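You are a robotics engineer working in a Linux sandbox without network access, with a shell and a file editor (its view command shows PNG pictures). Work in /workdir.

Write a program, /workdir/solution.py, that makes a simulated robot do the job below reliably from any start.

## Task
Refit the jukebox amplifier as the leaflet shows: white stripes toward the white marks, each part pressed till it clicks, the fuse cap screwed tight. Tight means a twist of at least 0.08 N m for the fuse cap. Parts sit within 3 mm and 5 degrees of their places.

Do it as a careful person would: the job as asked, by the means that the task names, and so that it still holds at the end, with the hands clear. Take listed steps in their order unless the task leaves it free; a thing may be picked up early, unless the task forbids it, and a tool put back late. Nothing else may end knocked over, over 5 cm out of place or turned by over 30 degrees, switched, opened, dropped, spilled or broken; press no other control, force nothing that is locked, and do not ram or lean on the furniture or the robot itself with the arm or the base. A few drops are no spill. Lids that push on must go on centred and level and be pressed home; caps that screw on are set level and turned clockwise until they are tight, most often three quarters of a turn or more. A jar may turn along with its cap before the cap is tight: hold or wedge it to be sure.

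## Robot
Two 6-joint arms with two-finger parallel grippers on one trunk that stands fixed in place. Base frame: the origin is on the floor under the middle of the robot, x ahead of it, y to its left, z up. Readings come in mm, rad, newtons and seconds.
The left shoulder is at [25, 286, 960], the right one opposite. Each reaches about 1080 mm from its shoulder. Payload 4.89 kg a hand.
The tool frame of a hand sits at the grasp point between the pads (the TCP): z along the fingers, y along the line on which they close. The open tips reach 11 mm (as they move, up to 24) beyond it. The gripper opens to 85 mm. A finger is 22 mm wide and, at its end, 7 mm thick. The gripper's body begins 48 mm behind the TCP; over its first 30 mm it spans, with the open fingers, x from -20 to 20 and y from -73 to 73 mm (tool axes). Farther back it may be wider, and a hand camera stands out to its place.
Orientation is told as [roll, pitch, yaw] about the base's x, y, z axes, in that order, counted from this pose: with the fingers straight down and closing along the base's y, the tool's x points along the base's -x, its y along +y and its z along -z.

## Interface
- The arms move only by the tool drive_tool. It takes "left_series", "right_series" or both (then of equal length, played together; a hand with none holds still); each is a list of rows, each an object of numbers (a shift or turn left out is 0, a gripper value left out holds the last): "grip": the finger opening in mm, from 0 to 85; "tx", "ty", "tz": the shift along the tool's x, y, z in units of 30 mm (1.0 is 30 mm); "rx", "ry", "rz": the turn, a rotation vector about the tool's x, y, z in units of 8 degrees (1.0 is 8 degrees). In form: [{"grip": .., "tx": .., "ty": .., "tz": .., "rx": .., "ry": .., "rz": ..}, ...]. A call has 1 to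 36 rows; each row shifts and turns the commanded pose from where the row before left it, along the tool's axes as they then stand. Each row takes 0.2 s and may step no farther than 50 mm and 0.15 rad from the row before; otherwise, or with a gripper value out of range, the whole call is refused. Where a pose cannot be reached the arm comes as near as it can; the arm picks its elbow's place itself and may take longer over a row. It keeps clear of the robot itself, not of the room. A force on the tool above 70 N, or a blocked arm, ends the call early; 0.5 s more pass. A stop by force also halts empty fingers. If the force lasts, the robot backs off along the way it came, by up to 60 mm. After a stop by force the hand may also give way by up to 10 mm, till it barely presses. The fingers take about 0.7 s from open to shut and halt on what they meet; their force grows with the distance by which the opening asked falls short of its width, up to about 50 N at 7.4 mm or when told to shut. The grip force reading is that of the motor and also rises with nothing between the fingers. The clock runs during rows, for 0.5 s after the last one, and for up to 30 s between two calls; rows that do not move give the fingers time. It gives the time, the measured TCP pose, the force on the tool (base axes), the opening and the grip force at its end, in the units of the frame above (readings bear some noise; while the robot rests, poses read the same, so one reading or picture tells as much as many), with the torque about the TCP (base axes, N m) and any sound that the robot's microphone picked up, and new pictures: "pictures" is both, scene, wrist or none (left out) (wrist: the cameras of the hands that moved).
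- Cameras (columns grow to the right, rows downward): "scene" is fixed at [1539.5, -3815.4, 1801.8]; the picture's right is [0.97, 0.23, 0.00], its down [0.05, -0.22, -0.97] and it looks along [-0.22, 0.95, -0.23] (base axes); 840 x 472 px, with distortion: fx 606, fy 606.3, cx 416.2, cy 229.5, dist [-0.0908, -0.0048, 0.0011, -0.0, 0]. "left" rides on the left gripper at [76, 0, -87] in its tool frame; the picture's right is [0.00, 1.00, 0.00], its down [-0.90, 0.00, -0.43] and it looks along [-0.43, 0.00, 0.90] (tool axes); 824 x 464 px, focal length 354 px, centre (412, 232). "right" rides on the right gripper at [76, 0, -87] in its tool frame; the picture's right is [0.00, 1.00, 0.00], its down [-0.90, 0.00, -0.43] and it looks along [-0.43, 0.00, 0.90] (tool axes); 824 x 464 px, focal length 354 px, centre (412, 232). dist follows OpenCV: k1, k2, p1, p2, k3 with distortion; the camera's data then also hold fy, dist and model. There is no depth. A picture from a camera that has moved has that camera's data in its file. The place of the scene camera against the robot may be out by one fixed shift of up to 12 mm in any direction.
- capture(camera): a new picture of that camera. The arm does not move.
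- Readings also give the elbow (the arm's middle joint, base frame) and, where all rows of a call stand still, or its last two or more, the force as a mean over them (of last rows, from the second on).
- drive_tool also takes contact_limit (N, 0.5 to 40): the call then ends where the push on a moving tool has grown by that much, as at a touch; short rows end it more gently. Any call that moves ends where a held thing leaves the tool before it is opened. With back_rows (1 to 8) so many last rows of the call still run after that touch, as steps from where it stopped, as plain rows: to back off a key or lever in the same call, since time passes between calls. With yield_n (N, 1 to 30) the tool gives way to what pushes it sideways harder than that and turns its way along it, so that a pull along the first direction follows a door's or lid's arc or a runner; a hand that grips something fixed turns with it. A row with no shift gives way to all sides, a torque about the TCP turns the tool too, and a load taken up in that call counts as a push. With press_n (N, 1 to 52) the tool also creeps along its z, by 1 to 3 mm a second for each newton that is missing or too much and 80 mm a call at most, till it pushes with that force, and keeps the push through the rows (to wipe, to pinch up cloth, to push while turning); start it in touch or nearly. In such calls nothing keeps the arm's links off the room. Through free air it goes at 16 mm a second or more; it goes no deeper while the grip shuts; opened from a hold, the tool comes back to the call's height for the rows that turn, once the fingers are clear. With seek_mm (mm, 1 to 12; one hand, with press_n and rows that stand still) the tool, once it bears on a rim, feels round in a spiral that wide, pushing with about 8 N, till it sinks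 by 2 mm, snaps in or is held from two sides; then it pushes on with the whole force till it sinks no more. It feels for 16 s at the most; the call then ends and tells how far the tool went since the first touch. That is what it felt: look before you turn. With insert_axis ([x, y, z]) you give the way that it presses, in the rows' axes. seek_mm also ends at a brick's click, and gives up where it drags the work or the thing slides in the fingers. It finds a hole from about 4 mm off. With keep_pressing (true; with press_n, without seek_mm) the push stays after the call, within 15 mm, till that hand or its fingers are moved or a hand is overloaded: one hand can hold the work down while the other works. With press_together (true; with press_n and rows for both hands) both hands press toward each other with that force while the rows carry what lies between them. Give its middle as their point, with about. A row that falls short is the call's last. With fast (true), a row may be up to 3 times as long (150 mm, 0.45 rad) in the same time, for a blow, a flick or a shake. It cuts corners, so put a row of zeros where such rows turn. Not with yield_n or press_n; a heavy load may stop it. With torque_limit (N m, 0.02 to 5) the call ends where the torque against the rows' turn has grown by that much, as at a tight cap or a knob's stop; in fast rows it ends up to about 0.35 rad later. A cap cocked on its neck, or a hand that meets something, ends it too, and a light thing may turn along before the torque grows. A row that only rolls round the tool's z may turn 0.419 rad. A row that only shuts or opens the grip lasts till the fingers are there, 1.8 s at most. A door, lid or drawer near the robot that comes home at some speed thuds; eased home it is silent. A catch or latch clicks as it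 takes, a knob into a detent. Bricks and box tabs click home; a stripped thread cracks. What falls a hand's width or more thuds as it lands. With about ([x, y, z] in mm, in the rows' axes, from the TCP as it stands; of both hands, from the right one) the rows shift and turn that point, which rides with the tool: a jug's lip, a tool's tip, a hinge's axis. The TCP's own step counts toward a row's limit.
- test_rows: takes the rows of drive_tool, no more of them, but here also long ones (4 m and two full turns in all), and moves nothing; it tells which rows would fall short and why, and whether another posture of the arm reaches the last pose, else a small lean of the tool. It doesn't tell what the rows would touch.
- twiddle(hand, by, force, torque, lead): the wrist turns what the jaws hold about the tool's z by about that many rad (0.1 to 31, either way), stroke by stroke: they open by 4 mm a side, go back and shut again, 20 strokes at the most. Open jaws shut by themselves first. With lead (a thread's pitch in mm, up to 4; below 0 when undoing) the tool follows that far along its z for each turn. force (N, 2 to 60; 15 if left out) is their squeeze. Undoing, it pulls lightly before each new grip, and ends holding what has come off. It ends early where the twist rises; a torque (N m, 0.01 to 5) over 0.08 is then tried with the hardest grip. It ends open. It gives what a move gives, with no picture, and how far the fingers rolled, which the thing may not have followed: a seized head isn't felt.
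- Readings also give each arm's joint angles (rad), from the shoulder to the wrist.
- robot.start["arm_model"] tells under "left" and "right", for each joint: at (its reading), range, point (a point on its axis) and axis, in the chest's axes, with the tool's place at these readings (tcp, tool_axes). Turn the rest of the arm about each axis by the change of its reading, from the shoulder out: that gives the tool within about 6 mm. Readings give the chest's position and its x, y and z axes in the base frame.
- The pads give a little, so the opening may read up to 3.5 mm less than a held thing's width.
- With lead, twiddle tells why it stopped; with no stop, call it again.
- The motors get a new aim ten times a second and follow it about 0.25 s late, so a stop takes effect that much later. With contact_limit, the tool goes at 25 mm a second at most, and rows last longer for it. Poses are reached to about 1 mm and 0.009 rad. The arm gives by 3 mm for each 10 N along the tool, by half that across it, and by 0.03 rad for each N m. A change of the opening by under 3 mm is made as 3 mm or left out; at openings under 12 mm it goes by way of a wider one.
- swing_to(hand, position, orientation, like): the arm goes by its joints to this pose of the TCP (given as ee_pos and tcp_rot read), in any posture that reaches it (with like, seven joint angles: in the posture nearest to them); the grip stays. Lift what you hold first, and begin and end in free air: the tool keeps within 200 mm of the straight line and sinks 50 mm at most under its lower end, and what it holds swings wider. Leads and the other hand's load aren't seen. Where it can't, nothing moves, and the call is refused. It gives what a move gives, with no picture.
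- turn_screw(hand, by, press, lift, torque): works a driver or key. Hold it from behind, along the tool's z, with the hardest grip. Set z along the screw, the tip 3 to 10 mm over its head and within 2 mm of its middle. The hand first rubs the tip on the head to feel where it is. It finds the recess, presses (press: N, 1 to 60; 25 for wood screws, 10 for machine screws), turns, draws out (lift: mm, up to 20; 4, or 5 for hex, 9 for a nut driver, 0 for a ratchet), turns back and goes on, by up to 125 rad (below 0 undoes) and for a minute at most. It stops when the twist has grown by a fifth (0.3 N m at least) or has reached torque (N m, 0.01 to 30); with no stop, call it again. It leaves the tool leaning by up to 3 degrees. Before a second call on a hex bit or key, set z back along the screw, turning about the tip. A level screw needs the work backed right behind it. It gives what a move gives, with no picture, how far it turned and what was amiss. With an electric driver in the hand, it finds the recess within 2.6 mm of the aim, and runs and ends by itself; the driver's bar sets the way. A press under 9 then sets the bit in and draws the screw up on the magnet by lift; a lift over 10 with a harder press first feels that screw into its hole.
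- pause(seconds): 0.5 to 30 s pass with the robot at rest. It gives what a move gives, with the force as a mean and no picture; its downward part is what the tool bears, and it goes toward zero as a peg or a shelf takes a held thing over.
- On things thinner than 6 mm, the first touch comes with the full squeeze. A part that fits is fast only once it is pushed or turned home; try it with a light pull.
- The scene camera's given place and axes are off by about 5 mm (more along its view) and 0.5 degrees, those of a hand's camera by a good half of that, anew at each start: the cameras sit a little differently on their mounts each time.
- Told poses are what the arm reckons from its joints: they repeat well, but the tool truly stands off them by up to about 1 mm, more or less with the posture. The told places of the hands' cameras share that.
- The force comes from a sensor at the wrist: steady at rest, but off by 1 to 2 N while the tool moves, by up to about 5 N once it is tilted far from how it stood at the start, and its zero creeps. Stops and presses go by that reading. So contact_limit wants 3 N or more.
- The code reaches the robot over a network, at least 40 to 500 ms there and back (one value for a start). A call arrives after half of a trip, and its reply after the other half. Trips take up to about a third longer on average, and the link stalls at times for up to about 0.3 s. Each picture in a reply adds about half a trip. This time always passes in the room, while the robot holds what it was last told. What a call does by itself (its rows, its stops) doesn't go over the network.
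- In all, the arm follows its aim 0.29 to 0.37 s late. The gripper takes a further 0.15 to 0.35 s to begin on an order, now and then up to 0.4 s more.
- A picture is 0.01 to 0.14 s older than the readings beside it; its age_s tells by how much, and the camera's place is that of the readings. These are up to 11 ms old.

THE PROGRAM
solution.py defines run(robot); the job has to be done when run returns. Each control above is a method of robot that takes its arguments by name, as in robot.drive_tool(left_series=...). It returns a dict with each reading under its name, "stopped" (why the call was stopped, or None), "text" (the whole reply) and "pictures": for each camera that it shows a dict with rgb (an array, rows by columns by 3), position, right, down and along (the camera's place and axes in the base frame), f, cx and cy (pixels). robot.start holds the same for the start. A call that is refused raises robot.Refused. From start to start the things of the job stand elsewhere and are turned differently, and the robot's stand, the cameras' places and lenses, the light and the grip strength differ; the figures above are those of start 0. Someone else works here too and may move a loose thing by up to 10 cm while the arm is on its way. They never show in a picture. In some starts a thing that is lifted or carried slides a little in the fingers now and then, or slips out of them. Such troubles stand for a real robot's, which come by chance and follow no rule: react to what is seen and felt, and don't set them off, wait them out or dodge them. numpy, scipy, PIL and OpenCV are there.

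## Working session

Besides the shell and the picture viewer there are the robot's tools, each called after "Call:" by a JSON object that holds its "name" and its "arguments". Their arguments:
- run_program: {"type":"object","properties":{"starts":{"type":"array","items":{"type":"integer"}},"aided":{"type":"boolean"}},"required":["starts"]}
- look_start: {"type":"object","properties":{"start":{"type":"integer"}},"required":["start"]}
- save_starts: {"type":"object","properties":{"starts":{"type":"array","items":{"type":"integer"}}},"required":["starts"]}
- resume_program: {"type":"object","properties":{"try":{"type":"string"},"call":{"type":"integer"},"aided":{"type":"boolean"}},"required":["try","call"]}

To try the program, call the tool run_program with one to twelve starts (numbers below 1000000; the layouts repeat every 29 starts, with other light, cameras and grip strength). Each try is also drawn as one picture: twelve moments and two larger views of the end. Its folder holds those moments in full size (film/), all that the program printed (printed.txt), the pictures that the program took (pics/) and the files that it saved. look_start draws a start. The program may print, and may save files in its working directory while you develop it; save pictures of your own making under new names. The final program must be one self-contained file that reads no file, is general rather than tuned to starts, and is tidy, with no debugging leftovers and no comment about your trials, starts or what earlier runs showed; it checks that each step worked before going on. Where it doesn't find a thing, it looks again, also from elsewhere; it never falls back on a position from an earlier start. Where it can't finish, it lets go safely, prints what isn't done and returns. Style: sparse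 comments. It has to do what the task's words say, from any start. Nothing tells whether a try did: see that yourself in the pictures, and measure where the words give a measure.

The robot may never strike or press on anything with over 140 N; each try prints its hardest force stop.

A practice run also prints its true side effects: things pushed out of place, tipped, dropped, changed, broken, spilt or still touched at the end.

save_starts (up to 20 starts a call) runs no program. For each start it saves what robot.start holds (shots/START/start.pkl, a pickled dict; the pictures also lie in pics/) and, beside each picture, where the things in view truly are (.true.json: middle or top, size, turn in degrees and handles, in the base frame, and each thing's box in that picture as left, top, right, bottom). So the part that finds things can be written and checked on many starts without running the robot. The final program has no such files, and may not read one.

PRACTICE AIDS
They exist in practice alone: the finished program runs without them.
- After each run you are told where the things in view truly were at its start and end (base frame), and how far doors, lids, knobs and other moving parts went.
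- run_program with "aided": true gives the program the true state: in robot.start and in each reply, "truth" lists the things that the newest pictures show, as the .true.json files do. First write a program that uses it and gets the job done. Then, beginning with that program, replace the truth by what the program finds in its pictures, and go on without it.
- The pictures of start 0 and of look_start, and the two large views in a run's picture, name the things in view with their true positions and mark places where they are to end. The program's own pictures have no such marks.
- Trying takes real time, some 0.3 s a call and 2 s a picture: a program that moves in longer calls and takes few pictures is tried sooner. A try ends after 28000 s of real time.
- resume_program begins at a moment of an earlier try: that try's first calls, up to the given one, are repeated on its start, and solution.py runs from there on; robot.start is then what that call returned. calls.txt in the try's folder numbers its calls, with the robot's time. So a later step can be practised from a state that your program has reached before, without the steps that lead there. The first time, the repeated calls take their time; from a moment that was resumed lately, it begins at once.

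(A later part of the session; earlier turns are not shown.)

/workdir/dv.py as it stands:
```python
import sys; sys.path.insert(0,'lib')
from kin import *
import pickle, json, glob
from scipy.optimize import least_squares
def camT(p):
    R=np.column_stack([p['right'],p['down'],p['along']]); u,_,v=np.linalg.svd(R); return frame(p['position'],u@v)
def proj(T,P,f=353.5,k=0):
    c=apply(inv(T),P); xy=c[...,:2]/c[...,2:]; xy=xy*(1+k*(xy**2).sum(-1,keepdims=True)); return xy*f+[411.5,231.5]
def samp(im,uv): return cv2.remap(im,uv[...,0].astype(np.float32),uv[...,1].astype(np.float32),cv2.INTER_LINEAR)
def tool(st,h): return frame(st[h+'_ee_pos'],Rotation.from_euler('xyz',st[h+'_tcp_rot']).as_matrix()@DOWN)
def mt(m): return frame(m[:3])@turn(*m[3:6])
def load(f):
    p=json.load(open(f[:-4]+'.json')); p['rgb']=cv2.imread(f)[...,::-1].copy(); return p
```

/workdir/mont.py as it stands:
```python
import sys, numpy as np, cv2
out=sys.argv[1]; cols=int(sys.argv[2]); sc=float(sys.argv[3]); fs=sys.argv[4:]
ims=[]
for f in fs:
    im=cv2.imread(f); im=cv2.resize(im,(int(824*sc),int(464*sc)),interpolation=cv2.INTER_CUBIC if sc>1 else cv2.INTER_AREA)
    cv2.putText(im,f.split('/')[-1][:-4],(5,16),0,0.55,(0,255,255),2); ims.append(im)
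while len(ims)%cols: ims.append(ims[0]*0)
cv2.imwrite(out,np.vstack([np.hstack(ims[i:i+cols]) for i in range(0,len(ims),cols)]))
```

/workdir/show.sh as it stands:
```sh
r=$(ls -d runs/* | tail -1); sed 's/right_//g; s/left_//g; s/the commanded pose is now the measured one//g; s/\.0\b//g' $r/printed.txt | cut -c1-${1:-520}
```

```bash
cd /workdir; bash show.sh 400 | grep -v '^(array' | sed 's/| stops so far: 1, the hardest at 70 N//' | head -36; cd runs/017_start0/pics; ls *.png; python3 ../../../mont.py /workdir/view/m.png 2 1 $(ls *.png | tail -8)
```

```text
===== valve shield
pick 152.1 ee_pos: [592.1, -0.7, 757.5] | tcp_rot: [0.002, 0.003, -2.93] | force: [0.2, -0.1, 0.2] | mean force: [0.12, -0.19, 0.21] | torque: [0.01, 0.02, 0.02] | width: 28.4 | grasp_force: 49.7 
at 163.2 ee_pos: [520.3, 20.1, 921.2] | tcp_rot: [-0.78, -0.002, 0.004] | force: [-0.9, 1.8, 1] | torque: [-0.15, -0.06, 0.17] | width: 42 | grasp_force: 0.1 
closed 165.6 ee_pos: [520.3, 20.2, 921.2] | tcp_rot: [-0.78, -0.002, 0.004] | force: [-0.7, 2.2, 1.4] | mean force: [-0.83, 1.76, 1.26] | torque: [-0.35, 0.02, 0.2] | width: 26.8 | grasp_force: 49.9 
[-1.1, -3, -0.7]
  T [([416, 179, 744], -18, 90, [730, 757]), ([611, 220, 744], 115, 90, [730, 757]), ([520, -1, 900], 180, 45, [869, 930])]
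{'name': 'valve shield', 'centre': [700, 40, 870], 'size': [28, 27, 60], 'yaw': -135, 'tilt': 0, 'foot_top_z': [840, 901]}
stopped stopped in row 5 (left hand): it sank and bears again, or is held from two sides; 
press {'press_n': 40, 'seek_mm': 3} 183.6 ee_pos: [700.5, 42, 845.2] | tcp_rot: [0.005, 0.004, 0.784] | force: [-3.9, 1.4, 0.7] | mean force: [-0.66, 0.53, 5.98] | torque: [-0.07, -0.08, 0.01] | width: 26.8 | grasp_force: 49.8 | the left tool went since the first touch: [0, 1.2, -5.8] | heard: snap  | stopped in row 5 (left hand): it sank and bears again, or i
{'name': 'valve shield', 'centre': [699, 42, 815], 'size': [28, 27, 60], 'yaw': -135, 'tilt': 0, 'foot_top_z': [785, 845]}
{'name': 'valve shield', 'centre': [699, 42, 815], 'size': [28, 27, 60], 'yaw': -135, 'tilt': 0, 'foot_top_z': [785, 845]}
===== capacitor
pick 199.1 ee_pos: [892, -370.7, 761.3] | tcp_rot: [0.002, -0.004, -0.313] | force: [-0.1, -0.1, 0.9] | mean force: [0.21, -0.28, 0.81] | torque: [0, 0.02, 0] | width: 34 | grasp_force: 50 
at 210.4 ee_pos: [520.8, 18.4, 919.4] | tcp_rot: [-0.782, -0.007, 0.003] | force: [-0.5, 1.5, 0.7] | torque: [-0.13, -0.01, 0.13] | width: 48 | grasp_force: 0 
closed 212.6 ee_pos: [521, 18.7, 919.2] | tcp_rot: [-0.782, -0.007, 0.003] | force: [-1.3, 2, 1.1] | mean force: [-1.22, 2.06, 0.95] | torque: [-0.15, -0.12, 0.38] | width: 34 | grasp_force: 48.6 
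[-0.7, -2, -0.6]
  T [([521, -8, 893], -177, 45, [852, 933])]
{'name': 'capacitor', 'centre': [801, 127, 838], 'size': [34, 34, 78], 'yaw': -133, 'tilt': 1, 'foot_top_z': [798, 877]}
turn 88
press {'press_n': 40, 'seek_mm': 3} 248.5 ee_pos: [802.4, 127.3, 863.7] | tcp_rot: [0.014, -0.007, 2.333] | force: [-7.9, -2.1, 7.4] | mean force: [-2.15, -0.76, 7.18] | torque: [-0.17, 0.45, -0.07] | width: 33.6 | grasp_force: 46.9 | the left tool went since the first touch: [1.3, 0.7, -5] 
{'name': 'capacitor', 'centre': [801, 127, 827], 'size': [34, 34, 78], 'yaw': -46, 'tilt': 2, 'foot_top_z': [786, 867]}
press {'press_n': 48} 251.5 ee_pos: [803.4, 125.5, 846.6] | tcp_rot: [0.008, 0.007, 2.325] | force: [-13.2, -4.7, 36.3] | mean force: [-12.45, -2.55, 31.99] | torque: [-0.26, 0.53, 0.08] | width: 33.6 | grasp_force: 48.3 | heard: snap 
{'name': 'capacitor', 'centre': [800, 128, 825], 'size': [34, 34, 78], 'yaw': -46, 'tilt': 1, 'foot_top_z': [785, 865]}
sync [-1.  -2.5 19.8] [ 0.01  -0.004 -0.   ]
{'name': 'capacitor', 'centre': [800, 128, 825], 'size': [34, 34, 78], 'yaw': -46, 'tilt': 1, 'foot_top_z': [785, 865]}
===== tall valve
pick 268.6 ee_pos: [649.1, -144.5, 760.1] | tcp_rot: [-0.004, -0.003, 0.105] | force: [-0.4, -1.2, 0.9] | mean force: [-0.15, -0.77, 0.5] | torque: [0.13, 0.01, 0] | width: 32.8 | grasp_force: 49.7 
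at 279.1 ee_pos: [520.5, 33.3, 934] | tcp_rot: [-0.786, 0, -0.005] | force: [-0.4, 1.2, 1.1] | torque: [-0.06, 0, 0.12] | width: 56.4 | grasp_force: 0.1 
closed 281.4 ee_pos: [520.6, 32.7, 936.3] | tcp_rot: [-0.791, -0.003, -0.005] | force: [-0.2, -0.6, 6.2] | mean force: [-0.56, -0.57, 5.15] | torque: [-0.49, 0.04, 0.19] | width: 42 | grasp_force: 49.8 
[-1, -0.8, -6]
  T [([520, 13, 911], -105, 40, [854, 968])]
{'name': 'tall valve', 'centre': [678, 154, 850], 'size': [42, 42, 106], 'yaw': -57, 'tilt': 5, 'foot_top_z': [795, 904]}
turn 12
press {'press_n': 40, 'seek_mm': 3} 316.2 ee_pos: [679.2, 154.6, 872.1] | tcp_rot: [0.002, 0.005, 0.974] | force: [-3.2, -1.7, 9.1] | mean force: [-0.86, 2.35, 7.47] | torque: [-0.19, 0.14, 0.01] | width: 41.6 | grasp_force: 48.2 | the left tool went since the first touch: [0.6, 1.2, -0.1] 
{'name': 'tall valve', 'centre': [678, 154, 840], 'size': [42, 42, 106], 'yaw': -44, 'tilt': 1, 'foot_top_z': [786, 894]}
press {'press_n': 48} 319.1 ee_pos: [678.1, 155, 868.4] | tcp_rot: [0, -0.005, 0.99] | force: [-14.7, 1.5, 45] | mean force: [-13.22, 0.74, 39.08] | torque: [0, 0.42, -0.03] | width: 41.6 | grasp_force: 49 | heard: snap 
103_right.png
108_left.png
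113_left.png
129_right.png
134_left.png
143_left.png
159_right.png
163_left.png
173_left.png
```

View /workdir/view/m.png

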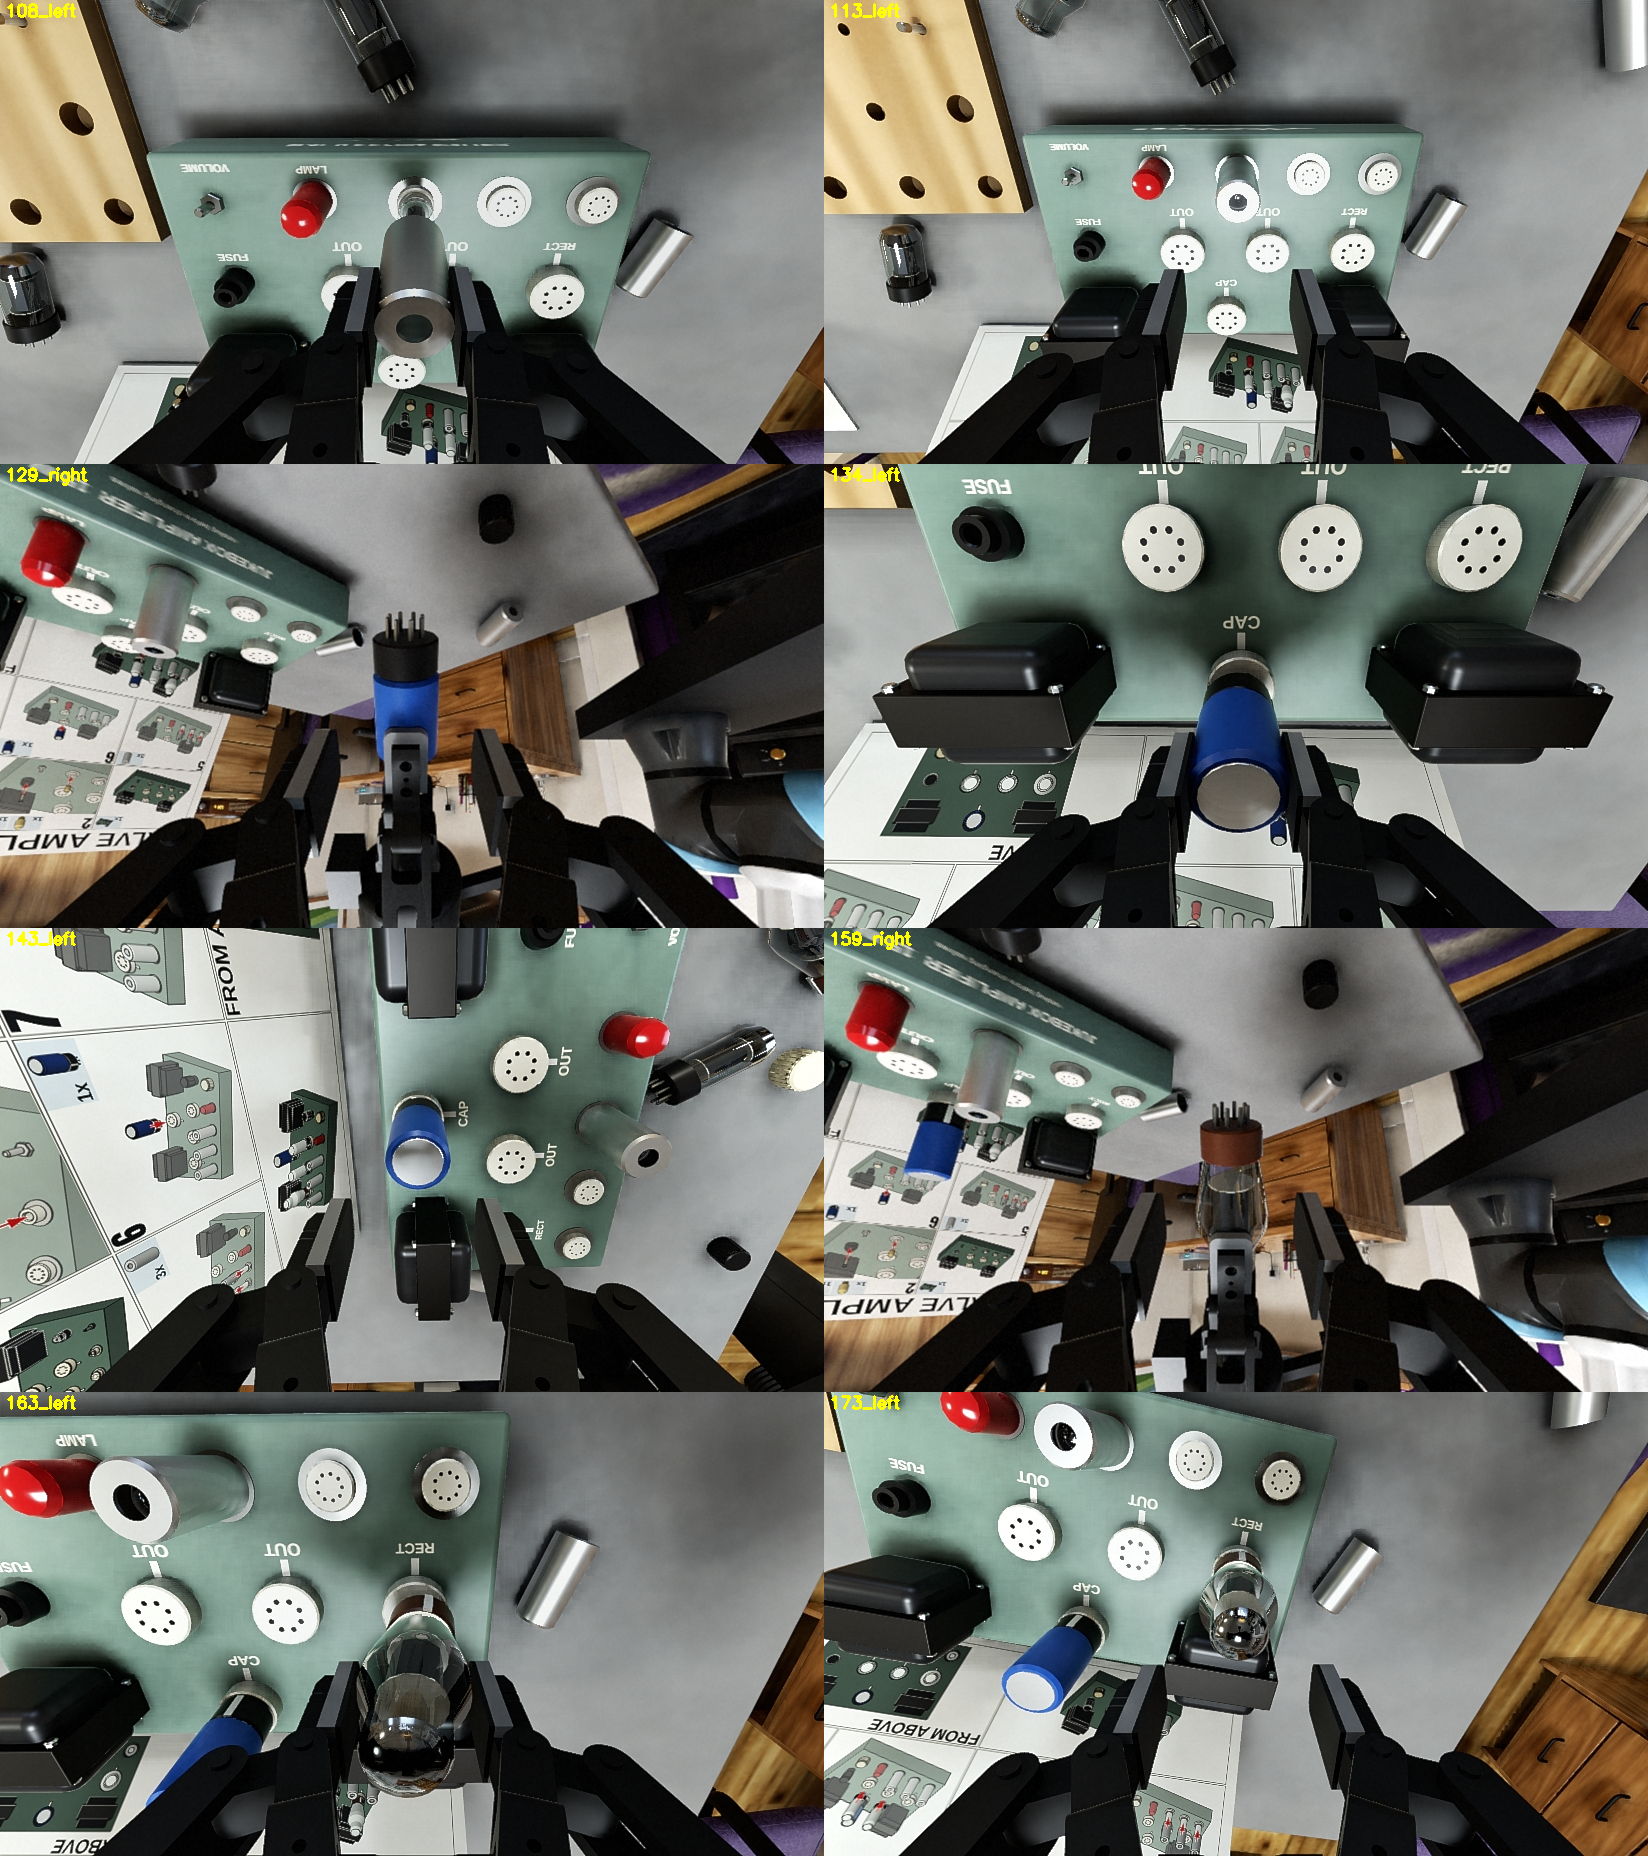

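```bash
cd /workdir
cat t1.py; df -h /workdir | tail -1; python3 - <<'E'
import pickle,numpy as np
for s in range(0,29,4):
    st=pickle.load(open(f'/workdir/shots/{s}/start.pkl','rb')); print(st['chest position'],st['chest axes'], st['arm_model']['left']['point'][0:2], st['arm_model']['left']['axis'][0])
print(st.keys(), st['pictures']['left'].keys())
E
```

```text
from dv import *
log=pickle.load(open('runs/007_start0/log.pkl','rb'))
S=np.array([[-108,0,13],[-36,0,13],[36,0,13],[0,69,13],[-120,-64,10],[-65,-64,10],[-10,-64,10]],float)
C=frame((752,80,772))@turn(z=np.radians(-45))
def ring(n,R,r,D,res):
    g=np.arange(-D,D+1e-6,res); X,Y=np.meshgrid(g,g); t=np.ones_like(X)
    for k in range(n):
        a=(k+.5)*np.pi/4 if n==8 else (k)*np.pi*2/9+A9
        t=np.minimum(t,np.clip((np.hypot(X-R*np.cos(a),Y-R*np.sin(a))-r)/0.5+.5,0,1))
    return t.astype(np.float32)
A9=np.pi/9
mounts={'left':np.zeros(6),'right':np.zeros(6)}
views=[('left',None,load(f'runs/005_start0/pics/{i:03d}_left.png')) for i in (9,5,14,19,24,28,33,38)]+log[:16]; f=353.5;k=0
for it in range(3):
    obs=[];tiles=[]
    for n,(h,st,p) in enumerate(views):
        T=camT(p)@mt(mounts[h]); g=cv2.cvtColor(p['rgb'],cv2.COLOR_RGB2GRAY); row=[]
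        for i,s in enumerate(S):
            res=.25; D=20; gg=np.arange(-D,D+1e-6,res); X,Y=np.meshgrid(gg,gg)
            im=samp(g,proj(T,apply(C,np.stack([X+s[0],Y+s[1],0*X+s[2]],-1)),f,k)).astype(np.float32)
            t=ring(8,8.75,1.4,11.5,res) if i<4 else ring(9,5.9,.8,7.5,res)
            m=cv2.matchTemplate(im,t,cv2.TM_CCOEFF_NORMED); _,v,_,(x,y)=cv2.minMaxLoc(m)
            if 0<x<len(m)-1 and 0<y<len(m)-1 and v>.65:
                dx=(m[y,x-1]-m[y,x+1])/(2*(m[y,x-1]+m[y,x+1]-2*v)); dy=(m[y-1,x]-m[y+1,x])/(2*(m[y-1,x]+m[y+1,x]-2*v))
                o=(np.array([x+dx,y+dy])-(len(m)-1)/2)*res
                obs.append((h,n,i,proj(T,apply(C,s+[*o,0]),f,k),v))
            row.append(im)
        tiles.append(np.hstack(row))
    def un(x):
        return x[:21].reshape(7,3),{'left':x[21:27],'right':x[27:33]},x[33],x[34]
    poses=[camT(v[2]) for v in views]
    def res_(x):
        s,m,f,k=un(x)
        return np.concatenate([proj(poses[n]@mt(m[h]),apply(C,s[i]),f,k)-uv for h,n,i,uv,v in obs]+[[(f-353.5)*FW,k*1000*FW],(s-S).ravel()*.01])
    FW=10
    r=least_squares(res_,np.r_[S.ravel(),mounts['left'],mounts['right'],f,k],loss='soft_l1',f_scale=.7,x_scale='jac')
    S,mounts,f,k=un(r.x); print(len(obs),np.median([o[4] for o in obs]),np.std(r.fun),np.median(np.abs(r.fun)))
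np.set_printoptions(suppress=True,precision=4,linewidth=150)
print(np.round(S,2),mounts,f,k)
pickle.dump((S,mounts),open('cal0.pkl','wb'))
FW=0.001; r=least_squares(res_,r.x,loss='soft_l1',f_scale=.7,x_scale='jac'); print(np.round(r.x,3),np.std(r.fun))
obs=[o for o in obs if o[1]>=8]; FW=10
ch={'left':Chain(1,(60,420,960)),'right':Chain(-1,(60,-420,960))}
for name,fn in dict(cam=lambda h,st,p:camT(p),tool=lambda h,st,p:tool(st,h)@EYE,joints=lambda h,st,p:ch[h].fk(np.delete(st[h+'_joint angles'],2))@EYE).items():
    poses=[fn(*v) if v[1] else None for v in views]
    r2=least_squares(res_,r.x,x_scale='jac'); print(name,np.std(r2.fun))
cv2.imwrite('view/m.png',cv2.resize(np.vstack([tiles[0],tiles[4],tiles[8]]),None,fx=1.5,fy=1.5).astype(np.uint8))
/dev/vda        252G  1.8G   80G   3% /
[0.1, 0.0, 960.1] [[1.0, 0.0, 0.0], [0.0, 1.0, 0.0], [0.0, 0.0, 1.0]] [[60.0, 420.0, 0.0], [25.1, 286.5, 0.0]] [0.0, 0.0, -1.0]
[-0.0, 0.2, 960.2] [[1.0, 0.0, 0.0], [0.0, 1.0, 0.0], [0.0, 0.0, 1.0]] [[60.0, 420.0, 0.0], [65.9, 282.1, 0.0]] [0.0, 0.0, -1.0]
[-0.1, 0.1, 960.1] [[1.0, 0.0, 0.0], [0.0, 1.0, 0.0], [0.0, 0.0, 1.0]] [[60.0, 420.0, 0.0], [39.4, 283.5, 0.0]] [0.0, 0.0, -1.0]
[0.1, 0.2, 960.0] [[1.0, 0.0, 0.0], [0.0, 1.0, 0.0], [0.0, 0.0, 1.0]] [[60.0, 420.0, 0.0], [56.8, 282.0, 0.0]] [0.0, 0.0, -1.0]
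[-0.3, 0.0, 960.0] [[1.0, 0.0, 0.0], [0.0, 1.0, 0.0], [0.0, 0.0, 1.0]] [[60.0, 420.0, 0.0], [72.3, 282.6, 0.0]] [0.0, 0.0, -1.0]
[-0.1, 0.2, 960.0] [[1.0, 0.0004, 0.0], [-0.0004, 1.0, 0.0], [0.0, 0.0, 1.0]] [[60.0, 420.0, 0.0], [-16.2, 305.0, 0.0]] [0.0, 0.0, -1.0]
[-0.1, -0.1, 960.0] [[1.0, 0.0, 0.0], [0.0, 1.0, 0.0], [0.0, 0.0, 1.0]] [[60.0, 420.0, 0.0], [89.1, 285.1, 0.0]] [0.0, 0.0, -1.0]
[0.1, -0.2, 960.1] [[1.0, 0.0, 0.0], [0.0, 1.0, 0.0], [0.0, 0.0, 1.0]] [[60.0, 420.0, 0.0], [55.8, 282.1, 0.0]] [0.0, 0.0, -1.0]
dict_keys(['stopped', 'text', 'clock', 'left_ee_pos', 'left_tcp_rot', 'left_force', 'left_torque', 'left_width', 'left_grasp_force', 'left_joint angles', 'left_elbow', 'right_ee_pos', 'right_tcp_rot', 'right_force', 'right_torque', 'right_width', 'right_grasp_force', 'right_joint angles', 'right_elbow', 'chest position', 'chest axes', 'pictures', 'arm_model']) dict_keys(['position', 'right', 'down', 'along', 'f', 'cx', 'cy', 'age_s', 'rgb'])
```

```bash
mkdir -p /workdir/src; cd /workdir; cat > src/a_geometry.py <<'E'
"""Refits the jukebox amplifier with both arms, seeing through the hand cameras."""
import itertools
from dataclasses import dataclass

import cv2
import numpy as np
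from scipy.optimize import least_squares
from scipy.spatial.transform import Rotation

# ---------------------------------------------------------------- geometry (mm, rad)

UP = np.array([0.0, 0.0, 1.0])
DEG = np.pi / 180
inv, norm = np.linalg.inv, np.linalg.norm


def unit(v):
    v = np.asarray(v, float)
    return v / np.maximum(norm(v, axis=-1, keepdims=True), 1e-12)


def frame(position=(0, 0, 0), axes=np.eye(3)):
    position, axes = np.asarray(position, float), np.asarray(axes)
    pose = np.zeros(np.broadcast_shapes(position.shape[:-1], axes.shape[:-2]) + (4, 4))
    pose[..., :3, :3], pose[..., :3, 3], pose[..., 3, 3] = axes, position, 1
    return pose


def vector(x, y, z):
    return np.stack(np.broadcast_arrays(x, y, z), -1).astype(float)


def shift(x=0, y=0, z=0):
    return frame(vector(x, y, z))


def turn(x=0, y=0, z=0):
    v = vector(x, y, z)
    return frame(axes=Rotation.from_rotvec(v.reshape(-1, 3)).as_matrix().reshape(v.shape + (3,)))


def nudge(six):
    return shift(*six[:3]) @ turn(*six[3:])


def apply(pose, points):
    moved = np.asarray(points) @ np.swapaxes(pose[..., :3, :3], -1, -2)
    return moved + (pose[..., None, :3, 3] if pose.ndim > 2 else pose[:3, 3])


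def angle_of(pose):
    return np.arccos(np.clip((np.trace(pose[..., :3, :3], axis1=-2, axis2=-1) - 1) / 2, -1, 1))


def wrap(angle):
    return (angle + np.pi) % (2 * np.pi) - np.pi


def combos(*axes):
    """Every combination of the given values, one array an axis."""
    return [a.ravel() for a in np.meshgrid(*axes, indexing='ij')]


def circle(n):
    return np.arange(n) * 2 * np.pi / n - np.pi


def between(a, b, step):
    rv = Rotation.from_matrix((inv(a) @ b)[:3, :3]).as_rotvec()
    n = int(np.ceil(max(norm(b[:3, 3] - a[:3, 3]) / step, norm(rv) / 0.12, 1)))
    t = np.arange(1, n + 1)[:, None] / n
    return frame(a[:3, 3] + (b[:3, 3] - a[:3, 3]) * t, (a @ turn(*(rv * t).T))[:, :3, :3])


class Failed(Exception):
    """A step did not work."""


# ---------------------------------------------------------------- the arms

DOWN = turn(y=np.pi)
EYE = frame((76, 0, -87), unit([[0, 1, 0], [-0.9026, 0, -0.4305], [-0.4305, 0, 0.9026]]).T)
UPPER_ARM, FOREARM, SIDE, WRIST, HAND = 425, 392, 134, 100, 242
JOINTS_LOW = np.array([-2.9, -1.2, 0.16, -1.05, 0.35, -3.0])
JOINTS_HIGH = np.array([2.9, 1.85, 2.7, 4.6, 2.79, 3.0])


def tip(opening):
    """How far the fingertips reach beyond the TCP."""
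    return np.sqrt(57.15 ** 2 - (opening / 2 - 5.3) ** 2) - 32.4


def hand_balls(opening):
    """Spheres (x, y, z, radius) that cover a hand, in its tool frame."""
    t, h = tip(opening), opening / 2

    def row(a, b, radius, n):
        return [(*p, radius) for p in np.linspace(a, b, n)]

    finger = [(x, h + y, t, 0) for x in (-11, 11) for y in (0, 7.5)]
    for x in (-7.3, 0, 7.3):
        finger += row((x, h + 3.75, t - 3.75), (x, h + 3.75, t - 31), 3.75, 5)
    for x in (-6, 6):
        finger += row((x, h + 8, t - 38), (x, h + 23, t - 48), 8.5, 3)
    finger += row((0, h + 22, t - 56), (0, 46 + h / 4, -84), 13.5, 4)
    for x in (-11, 11):
        finger += row((x, h + 8, t - 48), (x, 14, -76), 9, 4)
    body = row((0, -22, -86), (0, 22, -86), 22, 3) + row((0, 0, -106), (0, 0, -190), 40, 4)
    body += row((84, -8, -100), (84, 8, -100), 22, 2) + row((45, 0, -128), (68, 0, -116), 12, 2)
    body += [(-52, 0, z, 20) for z in (-92, -112)]
    return np.array(finger + [(x, -y, z, r) for x, y, z, r in finger] + body)


class Chain:
    """Kinematics of one arm with its elbow up."""

    def __init__(self, side, base):
        self.side, self.base = side, np.asarray(base, float)

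    def forward(self, q):
        """The tool poses, and spheres along the wrist and the links."""
        s, a = self.side, [q[..., i, None] for i in range(6)]
        out = np.cos(a[0]) * [1, 0, 0] - s * np.sin(a[0]) * [0, 1, 0]
        across = -s * np.cross(UP, out)

        def ray(angle):
            return np.sin(angle) * out + np.cos(angle) * UP

        elbow = self.base + UPPER_ARM * ray(a[1])
        wrist = elbow + FOREARM * ray(a[1] + a[2])
        pitch = a[1] + a[2] - a[3] + np.pi / 2
        w = ray(pitch)
        z = np.sin(a[4]) * ray(pitch + np.pi / 2) + np.cos(a[4]) * across
        x = -np.cos(a[5]) * w + s * np.sin(a[5]) * np.cross(z, w)
        bend = wrist + SIDE * across
        knuckle = bend + WRIST * w
        links = [elbow + (wrist - elbow) * t for t in np.linspace(0, 1, 7)]
        links += [wrist + 65 * across, bend, bend - 25 * w, bend + 50 * w, knuckle, knuckle - 25 * z]
        links += [elbow + 138 * across, (elbow + self.base) / 2 + 138 * across]
        links = np.stack(links, -2)
        tool = frame(knuckle + HAND * z, np.stack([x, np.cross(z, x), z], -1))
        return tool, np.concatenate([links, np.full(links.shape[:-1] + (1,), 56)], -1)

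    def joints(self, tool):
        """The joint angles for tool poses, NaN where these are out of reach."""
        s, x, z = self.side, tool[..., :3, 0], tool[..., :3, 2]
        p = tool[..., :3, 3] - HAND * z - self.base
        with np.errstate(invalid='ignore', divide='ignore'):
            swing = np.arctan2(p[..., 1], p[..., 0]) + s * np.arcsin(SIDE / norm(p[..., :2], axis=-1))
            out = vector(np.cos(swing), np.sin(swing), 0)
            lean = np.arccos(-s * (z * np.cross(UP, out)).sum(-1))
            pitch = wrap(np.arctan2(-z[..., 2], (z * out).sum(-1)) - np.pi / 2) + np.pi / 2
            w = np.sin(pitch)[..., None] * out + np.cos(pitch)[..., None] * UP
            roll = np.arctan2(s * (x * np.cross(z, w)).sum(-1), -(x * w).sum(-1))
            far, high = (p * out).sum(-1) - WRIST * np.sin(pitch), p[..., 2] - WRIST * np.cos(pitch)
            elbow = np.arccos((far ** 2 + high ** 2 - UPPER_ARM ** 2 - FOREARM ** 2) / (2 * UPPER_ARM * FOREARM))
            lift = np.arctan2(far, high) - np.arctan2(FOREARM * np.sin(elbow), UPPER_ARM + FOREARM * np.cos(elbow))
            q = np.stack([-s * swing, lift, elbow, lift + elbow - pitch + np.pi / 2, lean, roll], -1)
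            return np.where(((q > JOINTS_LOW) & (q < JOINTS_HIGH)).all(-1, keepdims=True), q, np.nan)


E
cat > /tmp/a.py <<'E'
exec(open('/workdir/src/a_geometry.py').read())
import json,pickle
S,m=pickle.load(open('/workdir/cal0.pkl','rb'))
def cam(f,h):
    p=json.load(open(f+'.json')); R=np.column_stack([p['right'],p['down'],p['along']]); u,_,v=np.linalg.svd(R); return frame(p['position'],u@v)@nudge(m[h])
def rd(p,e): return frame(p,Rotation.from_euler('xyz',e).as_matrix())@DOWN
H=shift(520,-20,900)@turn(x=45*DEG)@turn(z=90*DEG)@DOWN
out=[]
for f,h,T,w,side in [('runs/012_start0/pics/013_left','left',H,30,-1),('runs/012_start0/pics/018_left','left',H,30,-1),('runs/012_start0/pics/022_right','right',rd([519.9,22.1,922.1],[-.786,0,0]),30,1),('runs/017_start0/pics/129_right','right',rd([521,18.7,919.2],[-.782,-.007,0]),34,1)]:
    im=cv2.imread('/workdir/'+f+'.png'); im=(255*(im/255.)**.6).astype(np.uint8); im=cv2.resize(im,None,fx=2,fy=2); C=cam('/workdir/'+f,h)
    b=hand_balls(w); ch=Chain(side,(60,420*side,960)); T2,l=ch.forward(ch.joints(T)); print(np.abs(T2-T).max())
    B=np.vstack([np.c_[apply(T,b[:,:3]),b[:,3]],l]); c=apply(inv(C),B[:,:3])
    for p,r in zip(c,B[:,3]):
        if p[2]>r+10:
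            d=norm(p); e1=unit(np.cross(p,[0,1,.1])); e2=np.cross(unit(p),e1); a=circle(30)[:,None]; q=p*(1-r*r/d/d)+r*np.sqrt(1-r*r/d/d)*(np.cos(a)*e1+np.sin(a)*e2)
            if (q[:,2]>1).all(): cv2.polylines(im,[((q[:,:2]/q[:,2:]*353.5+[412,232])*2).astype(np.int32)],True,(0,255,0),1)
    out.append(im[:, :1000] if h=='left' else im[:,324:1324])
cv2.imwrite('/workdir/view/m.png',np.vstack([np.hstack(out[:2]),np.hstack(out[2:])]))
E
python3 /tmp/a.py
```

```text
1.1368683772161603e-13
1.1368683772161603e-13
1.1368683772161603e-13
3.907985046680551e-14
```

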